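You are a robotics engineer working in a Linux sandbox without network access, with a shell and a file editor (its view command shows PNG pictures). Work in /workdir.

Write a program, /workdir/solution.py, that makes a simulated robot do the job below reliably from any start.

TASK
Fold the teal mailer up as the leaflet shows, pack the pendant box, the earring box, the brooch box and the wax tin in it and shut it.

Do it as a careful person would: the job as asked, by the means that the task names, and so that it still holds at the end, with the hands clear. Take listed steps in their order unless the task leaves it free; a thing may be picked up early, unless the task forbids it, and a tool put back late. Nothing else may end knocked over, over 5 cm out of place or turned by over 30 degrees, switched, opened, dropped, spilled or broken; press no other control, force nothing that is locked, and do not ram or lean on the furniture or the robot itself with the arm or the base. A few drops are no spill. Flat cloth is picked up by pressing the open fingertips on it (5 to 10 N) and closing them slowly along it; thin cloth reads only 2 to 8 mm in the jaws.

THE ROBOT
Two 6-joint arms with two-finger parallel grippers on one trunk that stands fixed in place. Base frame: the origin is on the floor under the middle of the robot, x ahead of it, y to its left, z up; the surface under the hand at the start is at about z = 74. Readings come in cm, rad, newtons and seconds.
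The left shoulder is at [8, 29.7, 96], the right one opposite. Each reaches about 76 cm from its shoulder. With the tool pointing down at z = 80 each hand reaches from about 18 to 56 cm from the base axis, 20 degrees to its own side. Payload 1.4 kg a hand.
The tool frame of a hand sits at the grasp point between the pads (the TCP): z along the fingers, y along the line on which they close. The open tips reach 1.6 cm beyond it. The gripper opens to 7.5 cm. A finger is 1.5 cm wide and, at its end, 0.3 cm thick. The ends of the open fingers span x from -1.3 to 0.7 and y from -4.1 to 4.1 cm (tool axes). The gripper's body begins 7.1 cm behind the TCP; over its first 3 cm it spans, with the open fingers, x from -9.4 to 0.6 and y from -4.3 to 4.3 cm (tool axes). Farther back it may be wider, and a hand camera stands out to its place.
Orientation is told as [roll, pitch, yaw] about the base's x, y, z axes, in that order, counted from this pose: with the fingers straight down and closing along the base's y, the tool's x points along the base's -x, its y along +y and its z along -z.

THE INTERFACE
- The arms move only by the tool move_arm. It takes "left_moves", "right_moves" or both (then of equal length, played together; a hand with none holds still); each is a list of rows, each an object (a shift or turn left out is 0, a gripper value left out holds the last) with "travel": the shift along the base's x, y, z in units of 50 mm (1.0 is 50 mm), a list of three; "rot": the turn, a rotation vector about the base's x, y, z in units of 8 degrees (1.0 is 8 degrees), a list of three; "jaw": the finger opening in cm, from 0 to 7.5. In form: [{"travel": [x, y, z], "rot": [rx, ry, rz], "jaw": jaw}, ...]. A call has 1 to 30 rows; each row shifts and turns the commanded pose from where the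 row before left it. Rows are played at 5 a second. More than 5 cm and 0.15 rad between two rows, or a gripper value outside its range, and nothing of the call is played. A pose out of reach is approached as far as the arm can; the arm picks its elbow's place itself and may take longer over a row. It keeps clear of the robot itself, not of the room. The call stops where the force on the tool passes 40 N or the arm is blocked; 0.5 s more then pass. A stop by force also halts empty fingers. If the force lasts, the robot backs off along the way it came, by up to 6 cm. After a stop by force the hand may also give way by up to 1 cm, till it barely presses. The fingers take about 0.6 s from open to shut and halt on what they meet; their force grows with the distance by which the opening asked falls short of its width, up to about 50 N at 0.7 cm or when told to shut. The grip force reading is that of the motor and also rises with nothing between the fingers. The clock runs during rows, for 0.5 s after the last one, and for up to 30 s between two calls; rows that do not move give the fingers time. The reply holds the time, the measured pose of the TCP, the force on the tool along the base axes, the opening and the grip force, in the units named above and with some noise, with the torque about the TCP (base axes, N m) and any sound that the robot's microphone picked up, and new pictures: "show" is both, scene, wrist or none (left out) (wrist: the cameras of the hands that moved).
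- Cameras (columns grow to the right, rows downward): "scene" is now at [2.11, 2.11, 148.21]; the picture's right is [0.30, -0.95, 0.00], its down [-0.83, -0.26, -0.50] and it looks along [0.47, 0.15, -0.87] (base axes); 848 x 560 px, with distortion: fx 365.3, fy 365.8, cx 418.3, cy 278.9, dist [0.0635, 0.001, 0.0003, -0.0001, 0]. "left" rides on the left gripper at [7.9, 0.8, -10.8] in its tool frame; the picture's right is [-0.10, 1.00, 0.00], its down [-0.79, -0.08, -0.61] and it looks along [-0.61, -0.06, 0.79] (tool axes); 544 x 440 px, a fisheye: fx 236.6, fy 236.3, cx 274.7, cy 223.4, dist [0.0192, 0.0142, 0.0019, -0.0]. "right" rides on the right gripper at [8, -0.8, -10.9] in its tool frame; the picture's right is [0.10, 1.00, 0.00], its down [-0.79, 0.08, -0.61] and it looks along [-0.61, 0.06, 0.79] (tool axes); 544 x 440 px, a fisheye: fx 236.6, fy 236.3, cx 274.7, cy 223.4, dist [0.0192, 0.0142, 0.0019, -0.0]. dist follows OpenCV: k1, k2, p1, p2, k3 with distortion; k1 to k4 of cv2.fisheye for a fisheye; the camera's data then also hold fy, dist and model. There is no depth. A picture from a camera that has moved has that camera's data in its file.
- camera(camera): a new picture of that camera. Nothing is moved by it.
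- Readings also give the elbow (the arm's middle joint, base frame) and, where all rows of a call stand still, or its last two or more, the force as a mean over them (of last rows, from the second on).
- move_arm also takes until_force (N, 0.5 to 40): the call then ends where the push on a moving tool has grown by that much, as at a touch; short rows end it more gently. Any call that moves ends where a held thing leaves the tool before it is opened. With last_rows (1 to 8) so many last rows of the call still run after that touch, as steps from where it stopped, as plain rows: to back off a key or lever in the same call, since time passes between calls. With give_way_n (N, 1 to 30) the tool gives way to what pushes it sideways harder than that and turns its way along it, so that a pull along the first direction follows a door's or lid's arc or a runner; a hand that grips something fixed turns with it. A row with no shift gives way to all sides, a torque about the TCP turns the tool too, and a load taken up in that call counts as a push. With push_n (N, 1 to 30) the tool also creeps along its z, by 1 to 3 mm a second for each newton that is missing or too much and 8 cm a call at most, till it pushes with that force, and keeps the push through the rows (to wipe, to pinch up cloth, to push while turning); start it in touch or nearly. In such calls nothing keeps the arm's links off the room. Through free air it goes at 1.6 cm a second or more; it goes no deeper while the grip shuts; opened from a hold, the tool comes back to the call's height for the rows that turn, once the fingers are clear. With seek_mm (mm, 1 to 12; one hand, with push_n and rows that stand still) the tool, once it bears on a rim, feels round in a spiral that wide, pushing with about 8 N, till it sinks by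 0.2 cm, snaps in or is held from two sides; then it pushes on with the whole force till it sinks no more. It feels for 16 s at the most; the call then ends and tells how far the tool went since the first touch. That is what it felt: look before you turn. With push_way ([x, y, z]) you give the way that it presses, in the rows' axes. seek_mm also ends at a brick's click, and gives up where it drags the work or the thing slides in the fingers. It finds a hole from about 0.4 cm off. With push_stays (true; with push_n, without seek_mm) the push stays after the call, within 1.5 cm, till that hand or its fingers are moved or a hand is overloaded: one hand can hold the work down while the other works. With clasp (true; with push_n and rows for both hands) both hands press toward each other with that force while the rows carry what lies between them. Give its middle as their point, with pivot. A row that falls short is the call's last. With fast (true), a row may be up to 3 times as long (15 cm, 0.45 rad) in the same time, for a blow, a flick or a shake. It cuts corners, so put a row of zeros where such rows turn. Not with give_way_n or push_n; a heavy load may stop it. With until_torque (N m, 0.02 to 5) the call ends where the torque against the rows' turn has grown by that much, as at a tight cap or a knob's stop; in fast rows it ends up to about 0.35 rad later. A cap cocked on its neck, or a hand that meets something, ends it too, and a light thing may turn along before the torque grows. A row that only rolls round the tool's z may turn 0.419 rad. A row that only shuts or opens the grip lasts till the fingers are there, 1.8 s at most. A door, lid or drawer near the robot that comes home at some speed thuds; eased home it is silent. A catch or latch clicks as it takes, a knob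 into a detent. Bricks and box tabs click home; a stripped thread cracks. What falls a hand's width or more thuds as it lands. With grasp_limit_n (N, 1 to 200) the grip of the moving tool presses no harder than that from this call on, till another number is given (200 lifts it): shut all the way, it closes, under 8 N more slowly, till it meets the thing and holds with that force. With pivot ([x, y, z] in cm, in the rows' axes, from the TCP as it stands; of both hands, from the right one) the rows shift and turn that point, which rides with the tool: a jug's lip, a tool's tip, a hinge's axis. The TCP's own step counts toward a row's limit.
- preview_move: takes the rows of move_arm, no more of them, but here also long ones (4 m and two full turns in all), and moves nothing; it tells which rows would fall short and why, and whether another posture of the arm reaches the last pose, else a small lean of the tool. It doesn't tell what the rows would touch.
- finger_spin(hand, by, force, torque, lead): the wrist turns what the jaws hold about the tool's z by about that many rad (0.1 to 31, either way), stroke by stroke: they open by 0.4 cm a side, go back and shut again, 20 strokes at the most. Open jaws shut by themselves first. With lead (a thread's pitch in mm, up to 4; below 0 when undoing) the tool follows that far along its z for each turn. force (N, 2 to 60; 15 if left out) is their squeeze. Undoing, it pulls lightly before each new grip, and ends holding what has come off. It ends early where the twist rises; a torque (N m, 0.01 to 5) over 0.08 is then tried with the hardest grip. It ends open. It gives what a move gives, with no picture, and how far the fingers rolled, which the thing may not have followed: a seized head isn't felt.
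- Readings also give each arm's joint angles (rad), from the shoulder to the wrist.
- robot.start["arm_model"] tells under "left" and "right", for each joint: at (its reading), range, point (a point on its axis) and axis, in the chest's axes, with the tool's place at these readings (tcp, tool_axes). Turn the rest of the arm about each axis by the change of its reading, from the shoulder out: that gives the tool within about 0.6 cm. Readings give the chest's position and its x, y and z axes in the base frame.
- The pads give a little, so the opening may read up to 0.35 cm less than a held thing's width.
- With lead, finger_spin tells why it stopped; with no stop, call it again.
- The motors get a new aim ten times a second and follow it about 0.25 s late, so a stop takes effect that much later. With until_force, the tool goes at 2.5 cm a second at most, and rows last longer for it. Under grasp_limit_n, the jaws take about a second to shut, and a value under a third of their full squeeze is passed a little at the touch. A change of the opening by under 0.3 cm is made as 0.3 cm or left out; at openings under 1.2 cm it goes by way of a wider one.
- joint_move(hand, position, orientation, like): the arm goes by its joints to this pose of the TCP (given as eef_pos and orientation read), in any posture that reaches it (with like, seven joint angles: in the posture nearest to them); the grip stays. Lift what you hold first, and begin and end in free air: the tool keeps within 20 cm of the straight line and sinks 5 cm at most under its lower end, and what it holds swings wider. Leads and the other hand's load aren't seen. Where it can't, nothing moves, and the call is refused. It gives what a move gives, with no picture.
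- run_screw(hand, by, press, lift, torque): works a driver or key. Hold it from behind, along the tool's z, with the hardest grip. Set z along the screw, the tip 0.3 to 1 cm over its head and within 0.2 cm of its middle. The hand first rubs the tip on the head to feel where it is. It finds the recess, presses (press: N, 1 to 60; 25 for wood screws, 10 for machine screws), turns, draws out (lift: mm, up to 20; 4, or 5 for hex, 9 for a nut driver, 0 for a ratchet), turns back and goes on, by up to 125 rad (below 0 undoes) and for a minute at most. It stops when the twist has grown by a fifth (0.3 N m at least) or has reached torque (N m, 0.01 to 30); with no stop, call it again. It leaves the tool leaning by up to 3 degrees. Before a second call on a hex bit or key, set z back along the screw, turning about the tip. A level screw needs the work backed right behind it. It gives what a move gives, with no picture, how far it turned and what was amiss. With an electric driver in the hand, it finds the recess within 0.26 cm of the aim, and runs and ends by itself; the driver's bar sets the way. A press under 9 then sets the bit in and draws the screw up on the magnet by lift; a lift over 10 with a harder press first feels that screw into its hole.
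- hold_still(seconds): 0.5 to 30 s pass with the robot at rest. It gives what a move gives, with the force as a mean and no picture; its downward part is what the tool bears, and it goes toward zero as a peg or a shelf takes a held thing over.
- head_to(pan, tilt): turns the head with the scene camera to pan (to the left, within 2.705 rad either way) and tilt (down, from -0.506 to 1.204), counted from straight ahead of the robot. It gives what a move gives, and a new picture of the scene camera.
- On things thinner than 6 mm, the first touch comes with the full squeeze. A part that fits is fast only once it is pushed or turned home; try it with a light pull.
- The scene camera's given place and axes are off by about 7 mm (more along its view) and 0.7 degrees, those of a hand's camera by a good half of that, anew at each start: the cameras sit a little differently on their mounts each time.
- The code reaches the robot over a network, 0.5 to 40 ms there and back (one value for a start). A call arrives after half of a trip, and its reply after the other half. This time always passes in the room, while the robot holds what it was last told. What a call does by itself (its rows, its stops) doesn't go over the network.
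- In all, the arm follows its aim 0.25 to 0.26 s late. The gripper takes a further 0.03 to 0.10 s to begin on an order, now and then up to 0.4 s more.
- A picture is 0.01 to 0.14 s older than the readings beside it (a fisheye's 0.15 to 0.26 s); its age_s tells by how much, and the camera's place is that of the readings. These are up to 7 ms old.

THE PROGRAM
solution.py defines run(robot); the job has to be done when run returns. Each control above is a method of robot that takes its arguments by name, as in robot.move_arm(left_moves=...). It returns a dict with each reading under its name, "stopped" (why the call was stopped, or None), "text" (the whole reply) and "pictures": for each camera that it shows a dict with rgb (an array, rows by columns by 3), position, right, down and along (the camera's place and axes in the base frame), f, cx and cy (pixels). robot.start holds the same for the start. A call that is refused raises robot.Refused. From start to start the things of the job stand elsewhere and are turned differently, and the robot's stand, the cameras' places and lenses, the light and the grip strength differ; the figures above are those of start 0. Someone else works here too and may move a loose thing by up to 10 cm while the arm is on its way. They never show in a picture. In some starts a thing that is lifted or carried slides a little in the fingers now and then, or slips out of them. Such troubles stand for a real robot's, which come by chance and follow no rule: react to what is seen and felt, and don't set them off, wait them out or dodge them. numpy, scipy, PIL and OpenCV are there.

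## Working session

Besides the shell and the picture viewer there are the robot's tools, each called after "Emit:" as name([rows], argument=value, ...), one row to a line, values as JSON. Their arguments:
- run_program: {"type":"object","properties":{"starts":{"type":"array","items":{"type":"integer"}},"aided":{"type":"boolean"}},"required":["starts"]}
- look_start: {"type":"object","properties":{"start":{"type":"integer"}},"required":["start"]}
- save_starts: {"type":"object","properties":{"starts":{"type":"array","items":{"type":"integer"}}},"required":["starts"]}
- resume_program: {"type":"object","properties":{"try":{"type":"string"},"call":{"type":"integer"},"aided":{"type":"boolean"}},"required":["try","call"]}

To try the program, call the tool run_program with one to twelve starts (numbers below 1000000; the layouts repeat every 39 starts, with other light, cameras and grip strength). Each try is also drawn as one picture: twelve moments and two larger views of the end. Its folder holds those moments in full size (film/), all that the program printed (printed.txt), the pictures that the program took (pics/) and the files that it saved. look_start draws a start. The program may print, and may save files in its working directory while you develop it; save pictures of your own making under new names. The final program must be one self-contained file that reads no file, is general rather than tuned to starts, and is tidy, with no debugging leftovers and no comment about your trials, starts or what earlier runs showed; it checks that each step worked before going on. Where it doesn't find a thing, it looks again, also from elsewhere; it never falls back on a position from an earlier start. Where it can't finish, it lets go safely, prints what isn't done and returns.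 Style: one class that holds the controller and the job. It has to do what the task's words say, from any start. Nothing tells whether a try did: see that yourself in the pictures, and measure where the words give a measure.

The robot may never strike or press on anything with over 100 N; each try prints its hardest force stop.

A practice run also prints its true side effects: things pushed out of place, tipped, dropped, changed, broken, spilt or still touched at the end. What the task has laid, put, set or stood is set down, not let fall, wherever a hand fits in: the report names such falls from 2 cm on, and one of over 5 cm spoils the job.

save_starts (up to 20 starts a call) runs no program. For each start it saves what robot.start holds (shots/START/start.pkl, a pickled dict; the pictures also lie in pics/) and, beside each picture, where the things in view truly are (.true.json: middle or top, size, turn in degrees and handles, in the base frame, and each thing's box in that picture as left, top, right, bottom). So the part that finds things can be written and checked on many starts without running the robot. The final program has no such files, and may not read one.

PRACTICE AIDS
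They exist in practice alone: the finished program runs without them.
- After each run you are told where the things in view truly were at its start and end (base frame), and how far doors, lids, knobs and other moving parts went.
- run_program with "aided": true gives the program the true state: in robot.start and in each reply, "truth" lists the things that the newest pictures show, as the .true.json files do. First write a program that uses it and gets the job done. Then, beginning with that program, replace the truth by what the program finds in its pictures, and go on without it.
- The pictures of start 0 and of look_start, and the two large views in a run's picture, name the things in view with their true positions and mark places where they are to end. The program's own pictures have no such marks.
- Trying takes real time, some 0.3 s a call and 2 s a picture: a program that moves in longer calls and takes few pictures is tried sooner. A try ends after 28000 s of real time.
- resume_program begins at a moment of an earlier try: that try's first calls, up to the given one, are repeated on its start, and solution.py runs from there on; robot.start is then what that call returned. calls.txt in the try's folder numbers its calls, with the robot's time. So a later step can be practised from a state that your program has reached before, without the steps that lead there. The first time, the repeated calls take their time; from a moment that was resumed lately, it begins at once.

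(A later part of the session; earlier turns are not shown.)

```bash
cd /workdir/dev; cat p3_cal.py
```

```text
    # ---- the cameras ----

    def eye(self, picture, flaws):
        """Where a picture was truly taken from, given the flaws of its camera and arm."""
        place, axes = picture['told']
        if picture['camera'] == 'scene':
            return place + axes @ flaws[:3], axes @ spin(np.radians(flaws[3:]))
        told_tcp, told_rot = picture['tool']
        tcp, rot = self.true_pose(picture['camera'], picture['joints'], flaws)
        return (tcp + rot @ (told_rot.T @ (place - told_tcp) + flaws[9:12]),
                rot @ spin(np.radians(flaws[12:])) @ told_rot.T @ axes)

    def snap(self, camera='scene'):
        """A new picture, with its viewpoint and with maps of how much each pixel looks like card and like wood."""
        picture = dict(self.robot.camera(camera=camera)['pictures'][camera], camera=camera)
        picture['told'] = (np.array(picture['position']),
                           upright(np.stack([picture['right'], picture['down'], picture['along']], 1)))
        if camera != 'scene':
            picture['joints'] = self.read_joints(camera)
            picture['tool'] = self.forward(camera, picture['joints'])[:2]
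        picture['eye'] = self.eye(picture, self.scene_flaws if camera == 'scene' else self.flaws[camera])
        return self.colour_maps(picture)

    @staticmethod
    def colour_maps(picture):
        sharp = picture['rgb'].astype(np.float32)
        r, g, b = cv2.split(cv2.GaussianBlur(sharp, (0, 0), 0.8))
        total = r + g + b + 25
        picture['teal'], picture['wood'] = ((g + b) / 2 - r) / total, (r - b) / total
        wood = picture['wood'] > 0.1
        ratio = np.median((g + b)[wood] / (r[wood] + 0.1)) if wood.any() else 1.3
        picture['card'] = sharp[..., 1] + sharp[..., 2] - ratio * sharp[..., 0]
        return picture

    @staticmethod
    def find_edges(picture, points, outward, reach, eye=None):
        """Looks for the step from card to table near each point. Gives its pixel, its normal and whether it is there."""
        pixels = project(picture, points, eye)
        normals = project(picture, points + 0.05 * outward, eye) - pixels
        along = project(picture, points + 0.05 * np.cross([0, 0, 1], outward), eye) - pixels
        across = np.stack([along[:, 1], -along[:, 0]], 1) / np.linalg.norm(along, axis=1)[:, None]
        normals = across * np.sign((across * normals).sum(1))[:, None]
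        offsets = np.arange(-reach - 4, reach + 4.01, 0.5)
        ray = pixels[:, None] + normals[:, None] * offsets[None, :, None]
        card, teal, wood = (sample(picture[key], ray) for key in ('card', 'teal', 'wood'))
        k = np.arange(8, len(offsets) - 8)
        level = (card[:, k - 5] + card[:, k - 6] + card[:, k - 7]) / 6
        step = ((teal[:, k - 5] > 0.13) & (teal[:, k - 8] > 0.13) & (teal[:, k + 5] < 0.1) & (wood[:, k + 8] > 0.06)
                & (card[:, k] >= level) & (card[:, k + 1] < level))
        found = np.where(step, offsets[k] + 0.5 * (card[:, k] - level) / np.maximum(card[:, k] - card[:, k + 1], 1e-6), 1e3)
        found = found[np.arange(len(points)), np.abs(found).argmin(1)]
        return pixels + normals * found[:, None], normals, found < 1e2

    def fit_flat(self, picture, place, free_eye=False, reaches=(12, 6, 3, 2)):
        """Fits the flat mailer's outline, by its place or by the viewpoint. Gives the place and the edges seen."""
        flat, outward = EDGE_POINT[EDGE_CUT] + [0, 0, CARD], EDGE_NORMAL[EDGE_CUT]

        def pose(x):
            eye = (picture['eye'][0] + x[:3], spin(x[3:] / 20) @ picture['eye'][1]) if free_eye else picture['eye']
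            return frame(place if free_eye else place + x * [1, 1, 3]), eye

        def misfit(x):
            (rot, origin), eye = pose(x)
            miss = ((project(picture, flat[seen] @ rot.T + origin, eye) - pixels[seen]) * normals[seen]).sum(1)
            return np.r_[miss, (x - guess) * 0.05 * reach]

        guess = np.zeros(6 if free_eye else 3)
        for reach in reaches:
            (rot, origin), eye = pose(guess)
            pixels, normals, seen = self.find_edges(picture, flat @ rot.T + origin, outward @ rot.T, reach, eye)
            fit = least_squares(misfit, guess, loss='cauchy', f_scale=max(0.4, reach / 4), max_nfev=15)
            guess = fit.x
        seen[seen] = np.abs(fit.fun[:-len(guess)]) < 1.2
        return place if free_eye else place + guess * [1, 1, 3], (flat[seen], pixels[seen], normals[seen])

    def find_flat(self, picture):
        """The flat mailer's place, wherever it lies, or None."""
        grid = np.stack(np.meshgrid(np.arange(-15, 110, 0.5), np.arange(-70, 70, 0.5), [TABLE]), -1)[:, :, 0]
        pixels = project(picture, grid)
        view = (sample(picture['teal'], pixels) > 0.13) * 1.0 - (sample(picture['wood'], pixels) > 0.08)
        matches = []
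        for turn in range(-180, 180, 5):
            shape = np.zeros((113, 113), np.uint8)
            for _, _, _, outline in PANELS.values():
                cv2.fillPoly(shape, [np.round(outline @ rz(turn)[:2, :2].T * 2 + 56).astype(np.int32)], 1)
            pattern = 2.0 * shape - cv2.dilate(shape, np.ones((7, 7), np.uint8))
            score = cv2.matchTemplate(view.astype(np.float32), pattern.astype(np.float32), cv2.TM_CCORR)
            _, best, _, (i, j) = cv2.minMaxLoc(score)
            matches.append((best / np.abs(pattern).sum(), *grid[j + 56, i + 56, :2], turn))
        score, *place = max(matches)
        place, edges = self.fit_flat(picture, np.array(place))
        return place if score > 0.5 and len(edges[0]) > 60 else None

    @staticmethod
    def find_fingertips(pictures):
        """The pixel where the shut fingers end: they are the one thing that is dark in every picture."""
        light = cv2.GaussianBlur(np.max([p['rgb'].max(2) for p in pictures], 0).astype(np.float32), (0, 0), 0.6)
        tcp, rot = pictures[0]['tool']
        column, row = project(pictures[0], tcp + rot @ [0.7, 0, 1.6], pictures[0]['told']).astype(int)
        patch = cv2.resize(light[row - 30:row + 40, column - 30:column + 30], None, fx=4, fy=4)
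        rows, columns = np.nonzero(patch < (np.percentile(patch, 3) + np.percentile(patch, 30)) / 2)
        end = rows < rows.min() + 12
        return np.array([column - 30 + (columns[end].mean() + 0.5) / 4 - 0.5, row - 30 + rows.min() / 4 - 0.5])

    def viewpoints(self, hand):
        """Poses in which the hand's camera has the mailer before it, with the hand turned in different ways."""
        rot, origin = frame(self.place)
        middle = origin + rot @ [4, 0, 0]
        poses = []
        for out, ahead, turn, height in ((0, 0, 20, 12), (0, 35, 0, 7), (45, 20, 0, 7), (35, 0, -40, 12),
                                         (40, 0, -90, 8), (10, 30, -80, 8), (-10, 10, -40, 7)):
            options = []
            for x in range(31, 50, 3):
                for y in range(-12, 28, 3):
                    tcp, axes = self.to_base(hand, [x, y, height], lean(out, ahead, turn), place=(0, 0, 0))[:2]
                    camera, along = tcp + axes @ [8, 0, -11], axes @ [-0.45, 0, 0.89]
                    seen = camera + along * (camera[2] - TABLE) / max(-along[2], 0.4)
                    options.append((np.linalg.norm(seen - middle), tcp, axes))
            for _, tcp, axes in sorted(options, key=lambda option: option[0]):
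                if self.inverse(hand, tcp, axes)[1] > 0.12:
                    poses.append((tcp, axes, 0, FREE))
                    break
        return poses

    def calibrate(self):
        """Finds the mailer, and from its outline in all cameras the flaws of the arms and cameras."""
        scene = self.snap()
        self.place = self.find_flat(scene)
        if self.place is None:
            return False
        views, tips = [], {}
        for hand in SIDE:
            pictures = []
            for pose in self.viewpoints(hand):
                self.travel(hand, pose, 7)
                self.wait(0.5)
                pictures.append(self.snap(hand))
            self.park(hand)
            tips[hand] = pictures[0], self.find_fingertips(pictures)
            views += [(p, self.fit_flat(p, self.place, True, (30, 20, 10, 5, 3, 2))[1]) for p in pictures]
        again = self.find_flat(self.snap())
        views = [(p, edges) for p, edges in views if len(edges[0]) > 90]
        if again is None or np.abs(again - self.place).max() > 0.4 or any(
                sum(p['camera'] == hand for p, _ in views) < 4 for hand in SIDE):
            return False
        views.append((scene, self.fit_flat(scene, self.place, True)[1]))
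        self.adjust(views, tips)
        return True

    def adjust(self, views, tips):
        arm_spread = [1.5, 1.5, 1.5, 2, 2, 4, 0.25, 0.25, 0.2, 0.5, 0.4, 0.6, 0.4, 0.4, 0.4]
        spread = np.r_[5, 5, 5, 0.7, 0.7, 1.2, 0.7, 0.7, 0.7, arm_spread, arm_spread]

        def split(x):
            x = x * spread
            return self.place + x[:3], {'scene': x[3:9], 'left': x[9:24], 'right': x[24:]}

        def misfit(x):
            place, flaws = split(x)
            rot, origin = frame(place)
            misses = [x]
            for picture, (points, pixels, normals) in views:
                eye = self.eye(picture, flaws[picture['camera']])
                weight = 2.0 if picture['camera'] == 'scene' else 0.25
                misses.append(weight * ((project(picture, points @ rot.T + origin, eye) - pixels) * normals).sum(1))
            for hand, (picture, pixel) in tips.items():
                tcp, axes = self.true_pose(hand, picture['joints'], flaws[hand])
                misses.append(project(picture, tcp + axes @ [0.6, 0, 1.5], self.eye(picture, flaws[hand])) - pixel)
            return np.concatenate(misses)

        fit = least_squares(misfit, np.zeros(len(spread)), loss='soft_l1', f_scale=2, max_nfev=25)
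        self.place, self.flaws = split(fit.x)
        self.scene_flaws = self.flaws.pop('scene')
        self.fit = fit
```

```bash
cd /workdir/dev; cat p5_move.py p6_fold.py
```

```text
    # ---- shifting the mailer ----

    def obstacles(self):
        """Points on the leaflet and on the things that lie about."""
        points = [self.leaflet + [0, 0, z] for z in range(0, 21, 3)]
        for x, y, _ in self.things.values():
            points.append([(x + 2.6 * cos(a), y + 2.6 * sin(a), TABLE + 1.8) for a in range(0, 360, 45)])
        return np.vstack(points)

    def can_reach(self, hand, pose, obstacles):
        wrist = pose[0] - 20 * pose[1][:, 2]
        return (np.linalg.norm(wrist - self.arm[hand]['point'][1]) < 58 and not grazes(pose, obstacles, 1.2)
                and not grazes(pose, PLATE, 2.5) and self.inverse(hand, *pose[:2])[1] > 0.06)

    def pushes(self, goal):
        """Pushes at the card's edges, the most useful first: the fingertip's way, and where the mailer ends."""
        card = card_points(self.angles)
        rot, origin = frame(self.place)
        middle = card[:, :2].mean(0)
        radius = 0.9 * np.sqrt(((card[:, :2] - middle)**2).sum(1).mean())
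        low = EDGE_CUT & (card[:, 2] < 0.5)
        rim, outward = card[low, :2], EDGE_NORMAL[low, :2]
        roomy = cKDTree(card[:, :2]).query(rim + 1.2 * outward)[0] > 1.1
        beside = [cKDTree(rim).query(rim + side * outward[:, ::-1] * [1, -1])[0] < 0.3 for side in (-1, 1)]
        foot = cKDTree(np.vstack([self.obstacles()[:, :2], [[1e3, 0]]]))
        target = frame(goal)[0][:2, :2] @ middle + goal[:2]
        options = []
        for point, normal in zip(*(a[roomy & beside[0] & beside[1]][::3] for a in (rim, outward))):
            for slant in (-12, 0, 12):
                force, arm = -rz(slant)[:2, :2] @ normal, point - middle
                rate = np.degrees(arm[0] * force[1] - arm[1] * force[0]) / radius**2
                at, turn = rot[:2, :2] @ middle + origin[:2], self.place[2]
                way, crowding = [rot[:2, :2] @ (point + k * normal) + origin[:2] for k in (1.2, 0.3)], 0
                for _ in range(min(14, int(45 / (0.7 * abs(rate) + 1e-3)))):
                    at, turn = at + 0.7 * rz(turn + 0.35 * rate)[:2, :2] @ force, turn + 0.7 * rate
                    axes = rz(turn)[:2, :2]
                    way = way + [at + axes @ (arm + 0.3 * normal)]
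                    room = foot.query((card[::6, :2] - middle) @ axes.T + at)[0].min()
                    crowding += max(0, 1.5 - room)**2
                    miss = np.sum((at - target)**2) + (radius * np.radians((turn - goal[2] + 180) % 360 - 180))**2
                    options.append((np.sqrt(miss) + 3 * crowding, np.array(way), np.r_[at - axes @ middle, turn]))
        return [option[1:] for option in sorted(options, key=lambda option: option[0])]

    def pusher(self, way, end):
        """A hand and its poses for drawing a fingertip along a way on the table, or None.

        The fingers trail the wrist, since a fingertip that points ahead jams on the table.
        """
        card = card_points(self.angles)
        raised = [card[card[:, 2] > 0.5] @ rot.T + origin for rot, origin in (frame(self.place), frame(end))]
        obstacles = self.obstacles()
        heading = np.r_[way[-1] - way[1], 0] / np.linalg.norm(way[-1] - way[1])
        for hand in sorted(SIDE, key=lambda hand: -SIDE[hand] * way[:, 1].mean()):
            away = np.r_[way.mean(0) - self.arm[hand]['point'][0][:2], 0]
            bearing = np.degrees(np.arctan2(away[1], away[0]))
            for back, turn in product((0, 15, 28, 38), (0, 35, -35)):
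                tilt = 12 * heading - back * away / np.linalg.norm(away)
                axes = spin(np.radians(np.cross([0, 0, 1], tilt))) @ rz(bearing + turn) @ DOWN
                poses = [(np.r_[point, TABLE - 0.05] - axes @ lowest(axes), axes, 0, FREE) for point in way]
                if (tilt @ heading > 6 and np.linalg.norm(tilt) < 42 and not any(grazes(poses[k], raised[k], 1.5) for k in (0, -1))
                        and all(self.can_reach(hand, poses[k], obstacles) for k in (0, -1))):
                    return hand, poses
        return None

    def shove(self, goal, slack=(1.2, 2, 4)):
        """Pushes the mailer by its edges to a place."""
        for _ in range(24):
            if (np.abs((self.place - goal + 180) % 360 - 180) < slack).all():
                return
            for way, end in self.pushes(goal)[:400]:
                if (found := self.pusher(way, end)):
                    break
            else:
                break
            hand, poses = found
            self.travel(hand, (poses[0][0] + [0, 0, 1], *poses[0][1:]), 8)
            self.follow(hand, poses + [(poses[-2][0] + [0, 0, 1], *poses[-1][1:])], 0.7)
            self.place = end
            self.park(hand)
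            self.look()
        raise Trouble('the mailer could not be pushed to where it can be folded')

    # ---- folding ----

    def prise(self, hand, edge, out, length, axes, tilt, start=-3.5):
        """Bends a flat panel of that length up at its edge, so that a finger fits under it.

        One fingertip stands behind the crease and the other on the table beyond the edge. The jaws
        nip the edge and go on closing, while the hand rocks over the standing finger. Tells whether
        they held it to the end.
        """
        out = np.array([*out, 0.0])
        wide, gap = min(7.5, length + 2.3), length + 0.8

        def rock(angle, gap, reach, jaw, height=CARD - 0.05, force=(0, 0, 0)):
            finger = [0.2 - 0.5 * np.clip(10 * axes[2, 0], -1, 1), -np.sign(axes[:, 1] @ out) * gap / 2, 1.6]
            tilted = spin(np.cross(out, [0, 0, 1]) * np.radians(angle)) @ axes
            return self.to_base(hand, [*edge, height] - reach * out, tilted, jaw, force, finger)

        self.travel(hand, rock(start, wide, wide - 0.5, wide, 1.3), 4)
        push = self.bear(hand, lambda push: rock(start, wide, wide - 0.5, wide, force=[0, 0, -push]), 23)
        force = [0, 0, -push - 1] - 4 * out
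        self.follow(hand, [rock(start, wide - 0.7, wide - 0.6, length - 0.3, force=force)], 0.5, grasp_limit_n=7.5)
        poses = []
        for angle in np.linspace(max(0, start), tilt, 4):
            reach = length + gap * cos(angle) - np.sqrt(length**2 - (gap * sin(angle))**2)
            poses.append(rock(angle, gap, reach, None, force=force))
        self.follow(hand, poses, 0.45)
        self.wait(0.5)
        self.note(hand)
        held = self.reading[f'{hand}_finger_gap'] > length
        self.follow(hand, [rock(tilt, gap, reach, gap + 1.2, 0.6), rock(tilt / 2, gap, reach, gap + 1.2, 2.5)], 1)
        return held

    def note(self, hand):
        pass

    def sweep(self, hand, crease, behind, angles, finger=TIP, step=1.2):
        """Pushes a panel round its crease; behind gives the hand's stop for each angle."""
        self.stroke(hand, [behind(angle) for angle in angles], step, finger)

    def raise_back(self, hand):
        """Lifts the lid by its wing and folds the back wall far over, so that it stays upright."""
        def behind(angle, v=None):
            v = v or np.interp(angle, [0, 10, 25], [8.7, 8.4, 6.5])
            flat = lean(np.interp(angle, [0, 15, 60, 120, 160], [65, 78, 78, 68, 55]), np.interp(angle, [0, 60, 140], [22, 16, 5]))
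            axes = flat @ rz(np.interp(angle, [0, 20, 140], [0, 12, 100]))
            return [5.15 + 11.5 * cos(angle) + 0.15 * sin(angle), v, 0.25 + 11.5 * sin(angle)], axes

        other, finger = OTHER[hand], np.array([0.6, 3.75, 1.6])
        self.hold_down(other, 0, 6, lean(35, 0, -90), 20)
        self.reach(hand, *behind(0, 13.2), 7.5, 4, finger)
        self.sweep(hand, 'back', behind, [0, 5, 10, 17, 25, 40, 55, 70, 80], finger)
        self.sweep(hand, 'back', behind, [65, 50, 38], finger, 2)
        self.hold_down(other, -2, 11, lean(40, 10), 21, 3)
        self.sweep(hand, 'back', behind, [50, 65, 80, 95, 110, 125, 140, 148, 154], finger)
        self.wait(5)
        self.sweep(hand, 'back', behind, [140, 125, 110, 95, 76], finger, 1.5)
        self.angles['back'] = 82
        self.stroke(hand, [behind(76, 15)], 2, finger)

    def raise_front(self, hand):
        """Gets under the front wall's edge and folds the wall far over, so that it stays upright."""
        def pressed(angle, force=3.3):
            reach = np.interp(angle, [0, 40, 90], [4.7, 4.5, 4.2])
            along, across = np.array([-cos(angle), 0, sin(angle)]), np.array([sin(angle), 0, cos(angle)])
            late = np.interp(angle, [20, 120], [0, 1])
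            return ([-5.15, 2.5, 0.15] + reach * along - 0.3 * across, lean(12 + 10 * late, 29 + 19 * late, -90 - 15 * late),
                    0, force * across * np.interp(angle, [8, 30, 135, 145], [0, 1, 1, 1.8]))

        axes = pressed(0)[1]
        self.hold_down(OTHER[hand], 0.9, 2.8, lean(43, 8, -90), 23)
        self.reach(hand, [-11.5, 2.5, 1.2], axes, 0, 4)
        self.stroke(hand, [([-11, 2.5, 0.5], axes), ([-10.2, 2.5, 0.5], axes)], 0.7)
        self.sweep(hand, 'front', pressed, [8, 20, 35, 50, 65, 80, 95, 110, 125, 135, 145], step=0.8)
        self.wait(5)
        self.sweep(hand, 'front', lambda angle: pressed(angle, 0), [130, 110, 90, 70], step=1.2)
        self.angles['front'] = 82
        self.stroke(hand, [(pressed(70)[0] + [-1, 0, 3], pressed(70)[1])], 2)

    def fold_ear(self, hand, wall):
        """Folds an ear far in, so that it stays inside the side wall. A low push spares the wall's own crease."""
        ear, sign = f'{hand} {wall} ear', 1 if wall == 'back' else -1
        rot, shift = fold(self.angles)[wall]

        def pressed(angle, force=1.1, reach=None):
            reach = reach or np.interp(angle, [0, 60], [4.0, 3.7])
            along, across = np.array([0, cos(angle), sin(angle)]), np.array([0, -sin(angle), cos(angle)])
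            late = np.interp(angle, [30, 120], [0, 1])
            axes = lean(45, 27 - 10 * late, -108 - 12 * late) if wall == 'back' else lean(42, 0, -90 + 20 * late)
            low = np.interp(angle, [60, 135], [1.6, 1.0])
            return (rot @ ([sign * (5.15 + low), 8.5, 0.15] + reach * along - 0.3 * across) + shift, axes,
                    0, force * rot @ across * np.interp(angle, [0, 20], [0, 1]))

        self.reach(hand, *pressed(-15, 0, 7.5)[:3], 7)
        self.sweep(hand, ear, pressed, [-25, 0, 20, 40, 60, 80, 100, 120, 134], step=0.8)
        self.wait(5)
        self.sweep(hand, ear, lambda angle: pressed(angle, 0), [120, 100, 65])
        self.angles[ear] = 82
        self.stroke(hand, [(pressed(65)[0] + [0, 4, 2], pressed(65)[1])], 2)

    def hold_ears(self, hand):
        """Pins the mailer by the two ears of one side. Gives the poses that draw them together, which stands their walls up."""
        def pressing(push, gap=5.0):
            return self.to_base(hand, [0, 9.2, 3.7 + 0.3 * gap], lean(45, 0, 90), gap, [0, 0, -push], [-1.3, 0, 0.5])

        tcp, *rest = pressing(0)
        self.travel(hand, (tcp + [0, 0, 1.2], *rest), 8)
        push = self.bear(hand, pressing, 18)
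        return [pressing(push, gap) for gap in np.repeat([4.4, 3.8, 3.2, 2.7, 2.2], 2)]

    def lift_side(self, hand):
        """Gets under a side wall's raised edge and stands the wall up, so that it stays half raised."""
        def stop(v, z, out=40, force=0.0, ahead=30):
            return [-0.7, v, z], lean(out, ahead), 0, [0, -force, 0]

        self.reach(hand, *stop(21.3, 1.2, ahead=15)[:3], 7)
        self.stroke(hand, [stop(20.8, 0.45, ahead=15), stop(19.3, 0.45, ahead=15), stop(19.1, 1.8, 42, 0.2, 15),
                           stop(18.3, 4.0, 44, 0.4, 20), stop(16.5, 6.5, 44, 0.5), stop(14, 8.5, 42, 0.5),
                           stop(11, 9.6, 40, 0.5), stop(8, 9.7, 35, 0.5)], 0.8)
        self.wait(3)
        self.stroke(hand, [stop(12, 9.6), stop(16, 8.5), stop(18, 9.5)], 1.5)
        self.angles.update({f'{hand} outer': 46, f'{hand} inner': 11})

    def crease_side(self, hand, D=0.3, F=1.5, B=115):
        """Breaks the crease at the outer wall's top, which the narrow strip beside it would otherwise leave straight."""
        def clamped(outer, inner, spare=D, jaw=0, force=0):
            along = np.array([0, cos(outer), sin(outer)])
            point = [-1.5, 8.83, 0.15] + 5.31 * along + spare * np.array([0, cos(inner), sin(inner)])
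            return point, lean(90 - inner, 28), jaw, -force * along

        finger, outer = np.array([0.7, 0, 1.6]), self.angles[f'{hand} outer']
        self.stroke(hand, [clamped(outer, outer + 10, 7.5, 4), clamped(outer, outer + 10, 7, 4), clamped(outer, outer + 5, D, 4)], 1.0, finger)
        self.note(hand)
        self.stroke(hand, [clamped(outer, outer + 3)] * 2, 1, finger, grasp_limit_n=30)
        self.note(hand)
        for stage in ((36, 70), (25, 95), (14, B)):
            self.stroke(hand, [clamped(*stage, force=F)], 0.5, finger)
            self.note(hand)
        self.wait(5)
        self.stroke(hand, [clamped(30, B), clamped(45, B), clamped(58, B - 3)], 0.5, finger)
        self.wait(2)
        self.note(hand)
        self.stroke(hand, [clamped(45, 103), clamped(33, 95), clamped(33, 95, D, 2.5), clamped(33, 95, D, 2.5), clamped(33, 97, 7.5, 2.5)], 1.0, finger, grasp_limit_n=200)
        self.angles.update({f'{hand} outer': 36, f'{hand} top': 60, f'{hand} inner': 3})
        self.note(hand)

    def roll_side(self, hand, draw=None, A=87):
        """One finger stands the outer wall up and backs it, while the other rolls the inner wall in until its tab clicks."""
        def backed(outer, out, gap, force, reach=4.3, down=0, jaw=None):
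            along, across = np.array([0, cos(outer), sin(outer)]), np.array([0, -sin(outer), cos(outer)])
            return self.to_base(hand, [-0.9, 8.83, 0.15] + reach * along - 0.15 * across, lean(out, 33),
                                gap if jaw is None else jaw, force * across - [0, 0, down], [0.7, gap / 2, 1.6])

        self.travel(hand, backed(14, 55, 7.5, 0, 7.5), 11)
        self.follow(hand, [backed(20, 55, 7.5, 0, 4.6)], 1)
        self.follow(hand, [backed(outer, 55 + outer / 18, 7.5, np.interp(outer, [30, 87], [0, 1.4])) for outer in (30, 45, 60, 75, A)], 0.6)
        self.angles[f'{hand} outer'] = 87
        self.note(hand)
        self.follow(hand, [backed(A, 60, gap, 1.4) for gap in (7, 6.5, 6, 5.5)], 0.3)
        self.follow(hand, [backed(A, 45, 5.5, 1.2), backed(A, 33, 5.2, 1)], 0.3)
        self.angles.update({f'{hand} top': 60, f'{hand} inner': 15})
        self.note(hand)
        if draw:
            self.follow(OTHER[hand], draw)
            self.angles.update(front=90, back=90)
            self.note(hand)
        self.follow(hand, [backed(A, *stop) for stop in ((22, 4.9, 0.8, 4.2, 1), (12, 4.6, 0.6, 4.0, 2), (3, 4.5, 0.5, 3.0, 3), (3, 4.4, 0.5, 2.0, 3),
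                                                         (3, 4.2, 0.5, 1.0, 3), (3, 3.9, 0.5, 0.5, 3))], 0.3)
        self.note(hand)
        self.follow(hand, [backed(90, 1, gap, 0.8, 0.6, 0, 0) for gap in (3, 2.2, 1.5, 1, 1, 1, 1, 1)], 0.5, grasp_limit_n=25)
        self.note(hand)
        self.angles.update({f'{hand} {name}': 90 for name in ('outer', 'top', 'inner', 'front ear', 'back ear')})

    def astride(self, hand, height, jaw, down=0, ahead=33, u=-0.9):
        """The pose with the jaws on both faces of a side wall."""
        return self.to_base(hand, [u, 8.5, height], lean(0, ahead), jaw, [0, 0, -down], [0.7, 0, 1.6])

    def seat_tab(self, hand):
        """The tab still rides on the floor: grips the wall under its ridge and draws it down into its slot."""
        self.follow(hand, [self.astride(hand, height, 1.4) for height in (1, 1, 1, 4.2, 4.2)], 0.6, grasp_limit_n=200)
        self.follow(hand, [self.astride(hand, 4.2, 0)] * 6, grasp_limit_n=13)
        self.let_go(OTHER[hand])
        self.park(OTHER[hand])
        for down in (7, 10, 13, 16):
            self.follow(hand, [self.astride(hand, 4.2 - down / 40, 0, down)] * 2)
            self.note(hand)
            if 'click' in self.reading['text']:
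                break
        self.let_go(hand)

    def press_ridge(self, hand):
        """Presses a side wall's tab right home, with the fingers' slanted edges across its ridge."""
        def pressing(push):
            return self.to_base(hand, [-1.3, 8.3, 5.7], lean(35, 0, 90), 3, [0, 0, -push], [-1.3, 0, 0.5])

        tcp, *rest = pressing(0)
        self.travel(hand, (tcp + [0, 0, 1.2], *rest), 8)
        self.bear(hand, pressing, 20)
        self.note(hand)

    def hold_side(self, hand):
        """Holds the mailer by a finished side wall."""
        self.travel(hand, self.astride(hand, 3.1, 3.5, 0, 45, -1.7), 8)
        self.follow(hand, [self.astride(hand, 3.1, 0, down, 45, -1.7) for down in (0, 0, 0, 0, 0, 0, 6)], grasp_limit_n=30)

    def let_go(self, hand):
        """Opens the jaws where they are, and eases off."""
        jaw = max(3.0, self.reading[f'{hand}_finger_gap'])
        self.play({hand: [(self.joints[hand], min(jaw, 7.5), k * self.push[hand]) for k in (1, 0.7, 0.3, 0)]}, grasp_limit_n=200)
```

```bash
cd /workdir/dev; cat p7_pack.py p8_shut.py devtail.py e1.py e7.py; cat mk.sh d.sh; cat dry.py
```

```text
    # ---- packing ----

    @staticmethod
    def clasp(spot, pitch, before, height, jaw=None):
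        """The pose with the jaws across a thing at a spot (x, y and the hand's heading) that is that far off the table."""
        axes = rz(spot[2]) @ lean(0, pitch)
        rot, origin = frame(spot)
        return origin + rot @ [-before, 0, height + 0.4] - axes @ [0.7, 0, 1.6], axes, jaw, FREE

    def pick(self, hand, name, spot, width, pitch, before):
        """Takes a thing up from the table. Tells whether the jaws hold it."""
        wide = min(7.5, width + 2.4)
        self.travel(hand, self.clasp(spot, pitch, before, 3, wide), 8)
        self.follow(hand, [self.clasp(spot, pitch, before, 0, wide)], 1.0)
        self.follow(hand, [self.clasp(spot, pitch, before, 0, 0)] * 6, grasp_limit_n=18)
        self.load = name
        self.note(hand)
        return abs(self.reading[f'{hand}_finger_gap'] - width) < 0.5

    def pack(self, hand, name, heading, row, v):
        u, pitch, before = ROWS[row]
        width = THINGS[name][0]
        self.pick(hand, name, [*self.things[name][:2], heading], width, pitch, before)
        rot, origin = frame(self.place)
        gate, over, slot = ([*(origin + rot @ [*point, 0])[:2], self.place[2]] for point in ((-3, 23 * SIDE[hand]), (u - 0.6, v), (u, v)))
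        self.travel(hand, self.clasp(gate, pitch, before, 6.6), 3)
        self.follow(hand, [self.clasp(over, pitch, before, 6.6), self.clasp(slot, pitch, before, 4)], 2)
        self.follow(hand, [self.clasp(slot, pitch, before, CARD - 0.05)], 0.8)
        self.note(hand)
        self.load = None
        self.follow(hand, [self.clasp(slot, pitch, before, CARD, width + 0.7)] * 3 + [self.clasp(slot, pitch, before, 3), self.clasp(over, pitch, before, 7)],
                    1.2, grasp_limit_n=200)
        self.follow(hand, [self.clasp(gate, pitch, before, 7)], 3)

    # ---- shutting ----

    def fold_wing(self, hand, far=150):
        """Folds a wing of the lid far in, so that it will enter the side wall."""
        wing = f'{hand} wing'
        rot, shift = fold(self.angles)['lid']

        def pressed(angle, force=1.2, reach=3.2):
            along, across = np.array([0, cos(angle), sin(angle)]), np.array([0, -sin(angle), cos(angle)])
            late = np.interp(angle, [30, 120], [0, 1])
            return (rot @ ([14.6, 7.72, 0.15] + reach * along - 0.3 * across) + shift, lean(50, 20 + 2 * late, -105 - 10 * late),
                    0, force * rot @ across * np.interp(angle, [0, 20], [0, 1]))

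        self.reach(hand, *pressed(-15, 0, 7.5)[:3], 9)
        self.sweep(hand, wing, pressed, [-25, 0, 20, 40, 60, 80, 100, 120, 135, far], step=0.8)
        self.wait(5)
        self.note(hand)
        self.sweep(hand, wing, lambda angle: pressed(angle, 0), [120, 100, 65])
        self.angles[wing] = 85
        self.stroke(hand, [(pressed(65)[0] + [0, 5, 1], pressed(65)[1])], 2)

    def bend_tuck(self, hand):
        """Clamps the tuck flap and turns it forward on the upright lid."""
        def clamped(angle, jaw=0, down=0, spare=1.7, lid=0):
            along = np.array([-sin(lid), 0, cos(lid)])
            point = [5.15, 1, 5.46] + 9.96 * along + spare * np.array([-sin(angle), 0, cos(angle)])
            return point, ry(-angle) @ lean(30, 0, -90), jaw, -down * along

        lid = self.angles['lid'] + self.angles['back'] - 90
        self.reach(hand, *clamped(lid + 10, 5, 0, 6.5, lid)[:3], 22)
        self.stroke(hand, [clamped(lid + 5, 5, lid=lid)], 1.2)
        self.stroke(hand, [clamped(lid + 5, lid=lid)] * 6, grasp_limit_n=25)
        self.sweep(hand, 'tuck', lambda angle: clamped(angle, 0, 3, lid=-angle / 20), [20, 40, 60, 80])
        self.wait(4)
        self.sweep(hand, 'tuck', clamped, [65, 48])
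        self.stroke(hand, [clamped(48, 3)] * 3 + [clamped(48, 3, 0, 6.5)], 1.5, grasp_limit_n=200)

    def close_lid(self, hand):
        """With one finger on the lid and one on the tuck flap, brings the flap in behind the front wall."""
        def cornered(lid, pitch, depth=1.6, gap=2.6, down=0):
            along, across = np.array([-sin(lid), 0, cos(lid)]), np.array([-cos(lid), 0, -sin(lid)])
            point = [5.15, 2, 5.46] + (9.96 - depth) * along - 0.15 * across
            return self.to_base(hand, point, ry(-pitch) @ lean(30, 0, -90), gap, [0, 0, -down], [0.7, gap / 2, 1.6])

        self.travel(hand, cornered(0, 5, -4.5), 22)
        for depth in (-2, -1, 0, 1, 1.6):
            self.follow(hand, [cornered(0, 3, depth, down=np.interp(depth, [-2, 0], [0, 2.5]))], 0.6)
            self.angles['tuck'] = 90 + np.degrees(np.arctan2(depth, 2.6))
            self.note(hand)
        for lid in (15, 30, 45, 58, 65, 70):
            self.angles['lid'] = lid
            self.follow(hand, [cornered(lid, 3 + 0.8 * lid, down=2)], 0.7)
            self.note(hand)
        self.angles['tuck'] = 100
        self.follow(hand, [cornered(72, 35, down=1.5), cornered(75, 15, down=1.5), cornered(76, 15, gap=5, down=1.5)], 0.7)
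        self.note(hand)
        for lid, down in ((82, 2), (90, 3), (92, 6)):
            self.angles.update(lid=lid, tuck=90)
            self.follow(hand, [cornered(lid, 12, gap=5, down=down)], 0.5)
            self.note(hand)
        self.wait(6)

import pickle, time, traceback
np.set_printoptions(precision=2, suppress=True, linewidth=200)
SHORT={'front wall':'front','back wall':'back','lid':'lid','tuck flap':'tuck'}
for _h in SIDE:
    for _a,_b in (('front ear',)*2,('back ear',)*2,('outer wall','outer'),('wall top','top'),('inner wall','inner'),('lid wing','wing')): SHORT[f'{_h} {_a}']=f'{_h} {_b}'
class Spy:
    def __init__(s,rb): s.rb=rb; s.start=rb.start; s.Refused=rb.Refused; s.n=0; s.T={}; s.fresh=set(); s.see(rb.start); s.log=[]
    def see(s,r):
        if 'truth' in r:
            s.fresh=set()
            for t in r['truth']:
                k=t['name'].replace('teal mailer ',''); k=SHORT.get(k,k); s.T[k]=t; s.fresh.add(k)
            if 'back' not in s.fresh and {'lid','teal mailer'}<=s.fresh:
                m=s.T['teal mailer']; d=rz(-m['yaw']-90)@np.subtract(s.T['lid']['centre'],m['centre']); l=s.T['lid']['now']
                s.T['back']=dict(now=round(np.degrees(np.arctan2(d[2],d[0]-5.15)-np.arctan2(4.98*sin(l),5.32+4.98*cos(l))),1),fake=1); s.fresh.add('back')
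    def __getattr__(s,k):
        f=getattr(s.rb,k)
        def g(**kw):
            r=f(**kw); s.n+=1; s.see(r)
            if k!='preview_move':
                ex=[l[:150] for l in r['text'].split('\n') if l and not l.startswith(('stops so far','t:','left_','right_','chest','head','left joints','right joints'))] if k!='camera' else []
                if ex or r['stopped']: print(f'  [{s.n}]',*(ex or [r['stopped']]),r['left_force'],r['right_force'])
            return r
        return g
class Dev(Job):
    KEEP=('arm','flaws','scene_flaws','aim','joints','place','angles')
    def __init__(s,robot,state=None):
        spy=Spy(robot); s.shots=[]
        if state:
            d=pickle.load(open('/workdir/runs/'+state+'.pkl','rb')); spy.n=d.pop('n'); s.push={h:FREE for h in SIDE}; s.things={}; s.load=None; s.leaflet=np.zeros((0,3)); s.__dict__.update(d); s.robot=spy; s.push={h:p if len(p)==6 else FREE for h,p in s.push.items()}
        else: Job.__init__(s,spy)
    def save(s,name):
        s.wait(0.5)
        d={k:v for k,v in s.__dict__.items() if k not in('robot','shots','fit')}; d['n']=s.robot.n
        d['reading']={k:v for k,v in s.reading.items() if k not in('pictures','truth')}
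        pickle.dump(d,open(name+'.pkl','wb')); print('== saved',name,'call',s.robot.n,'t',s.reading['t'])
    def A(s,*names):
        T=s.robot.T; names=names or [k for k in PANELS if k in s.robot.fresh and abs(T[k].get('now',0))>0.6]
        return ' '.join(f"{k.replace('left ','L').replace('right ','R').replace(' ear','E')}={T[k]['now'] if k in s.robot.fresh else '?'}" for k in names if k in T)
    def tplace(s):
        T=s.robot.T; m=T['teal mailer']; ang={k:T[k]['now'] for k in PANELS if k in T and 'now' in T[k]}; poses=fold(ang)
        A=[[0,0]];B=[m['centre'][:2]]
        C=s.__dict__.setdefault('CEN',{'front':(-7.82,0),'back':(7.81,0),'lid':(15.45,0),'tuck':(22.76,0),**{f'{h} {n}':(u,v*g) for h,g in SIDE.items() for n,u,v in(('outer',0,11.48),('top',0,14.47),('inner',0,17.4))}})
        for k,c in C.items():
            if k in s.robot.fresh and 'fake' not in T[k] and PANELS[k][0] in s.robot.fresh|{'floor'}: A.append((poses[k][0]@[*c,.15]+poses[k][1])[:2]); B.append(T[k]['centre'][:2])
        A=np.array(A);B=np.array(B); a=A-A.mean(0); b=B-B.mean(0)
        yaw=np.degrees(np.arctan2((a[:,0]*b[:,1]-a[:,1]*b[:,0]).sum(),(a*b).sum())) if len(A)>2 else m['yaw']+90
        return np.r_[m['centre'][:2],yaw]
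    def say(s,tag,h=None,finger=TIP):
        o=f'{tag} [{s.robot.n}]'
        if h: o+=f" at {s.where(h,finger)} F {np.round(rz(-s.place[2])@s.reading[h+'_force']*[1,SIDE[h],1])} gap {s.reading[h+'_finger_gap']}"
        print(o,s.A(),'P',s.tplace().round(1) if 'teal mailer' in s.robot.T else '')
    def note(s,h):
        if s.__dict__.get('looky'): s.snap()
        T=s.robot.T; seen=s.__dict__.setdefault('seen',{})
        ch=[k for k in PANELS if k in s.robot.fresh and 'now' in T[k] and abs(T[k]['now']-seen.get(k,0))>1.5]
        for k in ch: seen[k]=T[k]['now']
        o=OTHER[h]; hold=f" | hold {s.where(o).round(1)} {np.round(rz(-s.place[2])@s.reading[o+'_force']*[1,SIDE[o],1])}" if s.push[o].any() and s.__dict__.get('verbose') else ''
        m=T['teal mailer']; pl=(*m['centre'][:2],m['yaw']+90); old=s.__dict__.get('pl',(0,0,0)); pl=s.__dict__.update(pl=pl) or pl if np.abs(np.subtract(pl,old)*[1,1,.15]).max()>.25 else ()
        print(f"  [{s.robot.n}] {h[0]} {s.where(h).round(1)} g{s.reading[h+'_finger_gap']:.1f}/{s.reading[h+'_gripper_force']:.0f}",s.A(*ch) if ch else '',hold,*pl)
    def sync(s):
        s.snap()
        if 'off' not in s.__dict__: s.off=s.place-s.tplace()
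        s.place=s.tplace()+s.off
        for k in s.angles:
            if k in s.robot.fresh: s.angles[k]=s.robot.T[k]['now']
        for k in THINGS:
            if k in s.robot.fresh: s.things[k]=np.r_[s.robot.T[k]['centre'][:2],s.robot.T[k]['yaw']]+s.off
    def items(s):
        F,O=frame(s.tplace())
        print('  items',*[f"{k[:4]} {((np.array(s.robot.T[k]['centre'])-O)@F).round(1)} {s.robot.T[k]['yaw']-s.tplace()[2]:.0f} t{s.robot.T[k]['tilt']}" for k in THINGS if k in s.robot.fresh])
    def shot(s,name,cam='scene'):
        p=s.snap(cam); q={k:v for k,v in p.items() if k not in('teal','wood','card')}
        pickle.dump(dict(pic=q,T={k:s.robot.T[k] for k in s.robot.fresh},place=s.place,angles=dict(s.angles),hands={h:s.hand_pose(h) for h in SIDE}),open(f'shot_{name}.pkl','wb')); return p
    def sweep(s,h,crease,behind,angles,finger=TIP,step=1.2):
        n=s.__dict__.get('chunk',3)
        for i in range(0,len(angles),n):
            Job.sweep(s,h,crease,behind,angles[i:i+n],finger,step)
            if abs(angles[-1])>abs(angles[0]): s.note(h)
    def look(s,*a,**k):
        was=s.place.copy(); s.sync(); print('  look: expected',was.round(1),'is',s.place.round(1))
    def play(s,paths,**o):
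        try: Job.play(s,paths,**o)
        finally:
            if s.__dict__.get('trace'):
                for h,p in paths.items():
                    t=s.forward(h,p[-1][0])[0]; print(f"   [{s.robot.n}] {h[0]} at {t.round(1)} err {(s.read_pose(h)[0]-t).round(2)} push {p[-1][2][:3].round(0)} F {s.reading[h+'_force']}")

def guarded(f):
    def run(robot):
        try: f(robot)
        except Trouble as e:
            tb=traceback.extract_tb(e.__traceback__); print('TROUBLE',str(e)[:90],' > '.join(f'{x.name}:{x.lineno}' for x in tb[1:]))
    return run
def run(robot):
    j=Dev(robot,'059_start33/right'); L,R='left','right'; j.sync(); j.angles['back']=89.3
    def pack(h,n,d,row,v):
        for _ in range(3):
            try: return j.pack(h,n,10 if d is None else j.things[n][2]+d,row,v)
            except Trouble as e:
                print(e); j.load=None; j.play({h:[(j.joints[h],7.5,FREE)]*3},grasp_limit_n=200); j.park(h); j.sync(); j.items()
    pack(L,'wax tin',None,'back',3.2)
    pack(L,'pendant box',90,'front',2.7); j.park(L)
    pack(R,'brooch box',-90,'back',-3.2)
    pack(R,'earring box',90,'front',-3.5); j.park(R); j.sync(); j.items(); j.save('packed'); j.looky=True
    for h,far in((L,150),(R,165)):
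        j.hold_side(OTHER[h]); j.fold_wing(h,far); j.let_go(OTHER[h]); j.park(); j.sync(); j.say('wing')
    j.save('wings')
    j.bend_tuck(L); j.note(L); j.save('tuck')
    j.close_lid(L)
    j.park(L); j.sync(); j.say('shut'); j.wait(20); j.sync(); j.say('later'); j.save('shut')
def run(robot):
    j=Dev(robot,'039_start33/shoved'); L,R='left','right'; j.sync(); j.chunk=30
    def prise(h,name,*a):
        for start in (-3.5,0,-2.5):
            held=j.prise(h,*a,start); j.angles[name]=13; j.park(h); j.sync()
            if held or j.angles[name]>10: break
    prise(R,'front',(-10.5,4),(-1,0),5.35,lean(15,0,-90),29)
    prise(L,'left wing',(16.3,12.13),(0,1),4.5,lean(0,35,0),24)
    j.raise_back(L); j.park(); j.sync(); j.say('back')
    j.shove(np.array([41.5,0,0])); j.say('shoved'); j.save('back')
    for h in SIDE: prise(h,h+' inner',(-2.5,19.97),(0,1),5.0,lean(0,20,0),30)
    j.say('chains')
    j.raise_front(L); j.park(); j.sync(); j.say('front'); j.save('front')
    for h in SIDE:
        j.hold_down(OTHER[h],-.3,3,lean(42,4,-90),20,8)
        j.fold_ear(h,'back')
        j.fold_ear(h,'front'); j.park(); j.sync()
    j.say('ears'); j.save('ears'); j.looky=True
    for h,Z,F in ((L,0,1.5),(R,-.4,2.2)):
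        j.hold_down(OTHER[h],0,5,lean(25,8,-90),20,9)
        j.roll_side(h,Z,F); j.let_go_side(h)
        j.park(); j.note(h); j.save(h)
#!/bin/sh
cd /workdir/dev; cat p[0-9]_*.py > job.py; (cat job.py devtail.py $1; echo; echo "run=guarded(run)") > ../solution.py; python -c "compile(open('/workdir/solution.py').read(),'s','exec')"
#!/bin/sh
# build + dry run, hiding intended finger contacts
./mk.sh $1; python dry.py "$@" 2>&1 | sed -E "s#[lr] fing/($SKIP) [-0-9.@/]*;##g" | grep -v '^[0-9]*:[a-z_>]* *$' | tail -${N:-25}
# offline dry run: python dry.py eN.py [x y yaw]
import sys,pickle,numpy as np
sys.path.insert(0,'/workdir/dev')
import geo; from geo import *
import job
LOG=[]
class Dev(Job):
    def __init__(s,robot=None,state=None):
        Job.__init__(s,FR); s.n=0; s.jaw={h:0 for h in SIDE}; s.place=np.array([float(a) for a in sys.argv[2:5]] or [42.6,2.5,5.4])
        if state:
            d=pickle.load(open('/workdir/runs/'+state+'.pkl','rb')); d.pop('n'); keep=dict(d); s.__dict__.update(keep)
            s.push={h:p if len(p)==6 else FREE for h,p in s.push.items()}
            for h in SIDE: s.jaw[h]=s.reading[h+'_finger_gap']
        s.reading=dict(s.reading); s.__dict__.setdefault('things',{}); s.__dict__.setdefault('leaflet',np.zeros((0,3))); s.robot=s; s.T={}; s.last=None; s.start=FR.start
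    def head_to(s,**k): return s.reading
    def play(s,paths,**o):
        geo.J.place=s.place; geo.J.flaws=s.flaws; geo.J.arm=s.arm; worst={}; n=max(len(p) for p in paths.values()); s.n+=1; poses=fold(s.angles); cache={}
        for k in range(n):
            for h,p in paths.items():
                q,jaw,s.push[h]=p[min(k,len(p)-1)]; s.joints[h]=q; s.jaw[h]=s.jaw[h] if jaw is None else jaw
                t,R=s.forward(h,q)[:2]
                if np.linalg.norm(t-s.aim[h][0])>4.9 or np.linalg.norm(turn_between(s.aim[h][1],R))>.149: worst['ROW '+h]=(-1,k)
                s.aim[h]=(t,R)
            if k%max(1,n//7) and k!=n-1: continue
            D={}
            for h in SIDE:
                if h in paths or h not in cache: cache[h]=parts(h,(*s.true_pose(h,s.joints[h]),s.jaw[h]))[0]
                D[h]=cache[h]
            def note(key,v,lim):
                if v<lim and v<worst.get(key,(9,))[0]: worst[key]=(v,k)
            t={b:cKDTree(v) for b,v in D['right'].items()}
            c=min((t[b].query(D['left'][a][::3],distance_upper_bound=4)[0].min(),a,b) for a in D['left'] for b in t); note(f'LR {c[1]}/{c[2]}',c[0],2.6)
            for h in SIDE:
                q=s.joints[h]; r=s.arm[h]['range']; note(h[0]+' spare*10',10*min((q-r[:,0]).min(),(r[:,1]-q).min()),.6)
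                for p in('fA','fB','body','cam','wrist'):
                    X=D[h][p]
                    if p[0]!='f': note(f'{h[0]} {p}/table',X[:,2].min()-TABLE,1.2)
                    note(f'{h[0]} {p}/plate',plate(X),2.5)
                    for nm in PANELS:
                        if any(abs(s.angles.get(x,0))>5 for x in(nm,PANELS[nm][0],'back' if nm in('tuck','left wing','right wing') else nm)) or p[0]!='f':
                            note(f'{h[0]} {p if p[0]!="f" else "fing"}/{nm}',panel_d(X[::2],nm,poses).min(),.4 if p[0]=='f' else 1)
        for h in SIDE:
            t,R=s.forward(h,s.joints[h])[:2]; s.reading[h+'_eef_pos']=t; s.reading[h+'_orientation']=Rotation.from_matrix(R@DOWN).as_euler('xyz'); s.reading[h+'_joint angles']=np.insert(s.joints[h],2,0); s.reading[h+'_finger_gap']=s.jaw[h] if 'grasp_limit_n' not in o or s.jaw[h]>0 else 6.1
        for h in SIDE: s.reading[h+'_force']=-1.3*s.push[h][:3]
        s.D=D
        worst={k:v for k,v in worst.items() if not k.endswith('fing/'+str(s.__dict__.get('crease')))}
        if s.__dict__.get('quiet'): worst={k:v for k,v in worst.items() if k.split('/')[-1] not in PANELS}
        import traceback; st=traceback.extract_stack(); top=[f for f in st if f.name=='run'][0]
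        fr=[f for f in st if f.name not in('play','stroke','travel','<module>','reach','follow','sweep','run')]
        key=f'{top.lineno}:'+'>'.join(f.name for f in fr[:2])
        if not LOG or LOG[-1][0]!=key: LOG.append((key,{}))
        ang=s.angles.get(s.__dict__.get('crease'),'')
        for a,v in worst.items():
            if v[0]<LOG[-1][1].get(a,(9,))[0]: LOG[-1][1][a]=(v[0],f'{fr[-1].lineno if fr else 0}/{ang:.0f}' if ang!='' else '')
        return True
    def sweep(s,h,crease,behind,angles,finger=TIP,step=1.2):
        s.crease=crease
        for a in angles:
            s.quiet=True; Job.sweep(s,h,crease,behind,[a],finger,step); s.quiet=False
            s.angles[crease]=max(0,min(a,140)) if crease!='lid' else a
            if crease.endswith('side'):
                del s.angles[crease]; o=np.interp(a,[14,30,120],[0,1,90]); t=np.interp(a,[14,30,120,140,210],[1,7,7,19,88]); s.crease=h+' inner'; s.angles.update({h+' outer':o,h+' top':t,h+' inner':a-o-t})
            s.play({h:[(s.joints[h],None,s.push[h])]})
    def pusher(s,way,end):
        r=Job.pusher(s,way,end)
        if r: F,O=frame(s.place); print('push',r[0],((np.r_[way[1],74]-O)@F)[:2].round(1),'->',end.round(1),'tool z',r[1][0][1][:,2].round(2))
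        return r
    def wait(s,t): pass
    def snap(s,*a): pass
    shot=snap
    def calibrate(s): return True
    def fit_flat(s,p,place,*a): return place,None
    def look(s,*a,**k): pass
    def save(s,n): pass
    def items(s): pass
    def sync(s): s.things={'pendant box':np.array([45.8,27.1,-30]),'wax tin':np.array([49.9,19.2,0]),'earring box':np.array([59,-16.9,-66]),'brooch box':np.array([55.1,-24.2,57])}
    def say(s,*a,**k): pass
    def A(s,*a): return ''
    def draw(s,f='/tmp/m.png'): cv2.imwrite(f,view(s.D,s.angles)[...,::-1])
g=dict(vars(job)); g.update(Dev=Dev,print=lambda *a,**k:None,DRY=True,pickle=pickle)
exec(compile(open(sys.argv[1]).read(),sys.argv[1],'exec'),g)
try: g['run'](None); end='dry ok'
except Trouble as e: end=f'TROUBLE {e}'
for k,w in LOG:
    if w: print(k,' '.join(f'{a} {v[0]:.1f}@{v[1]};' for a,v in w.items()))
print(end)
```

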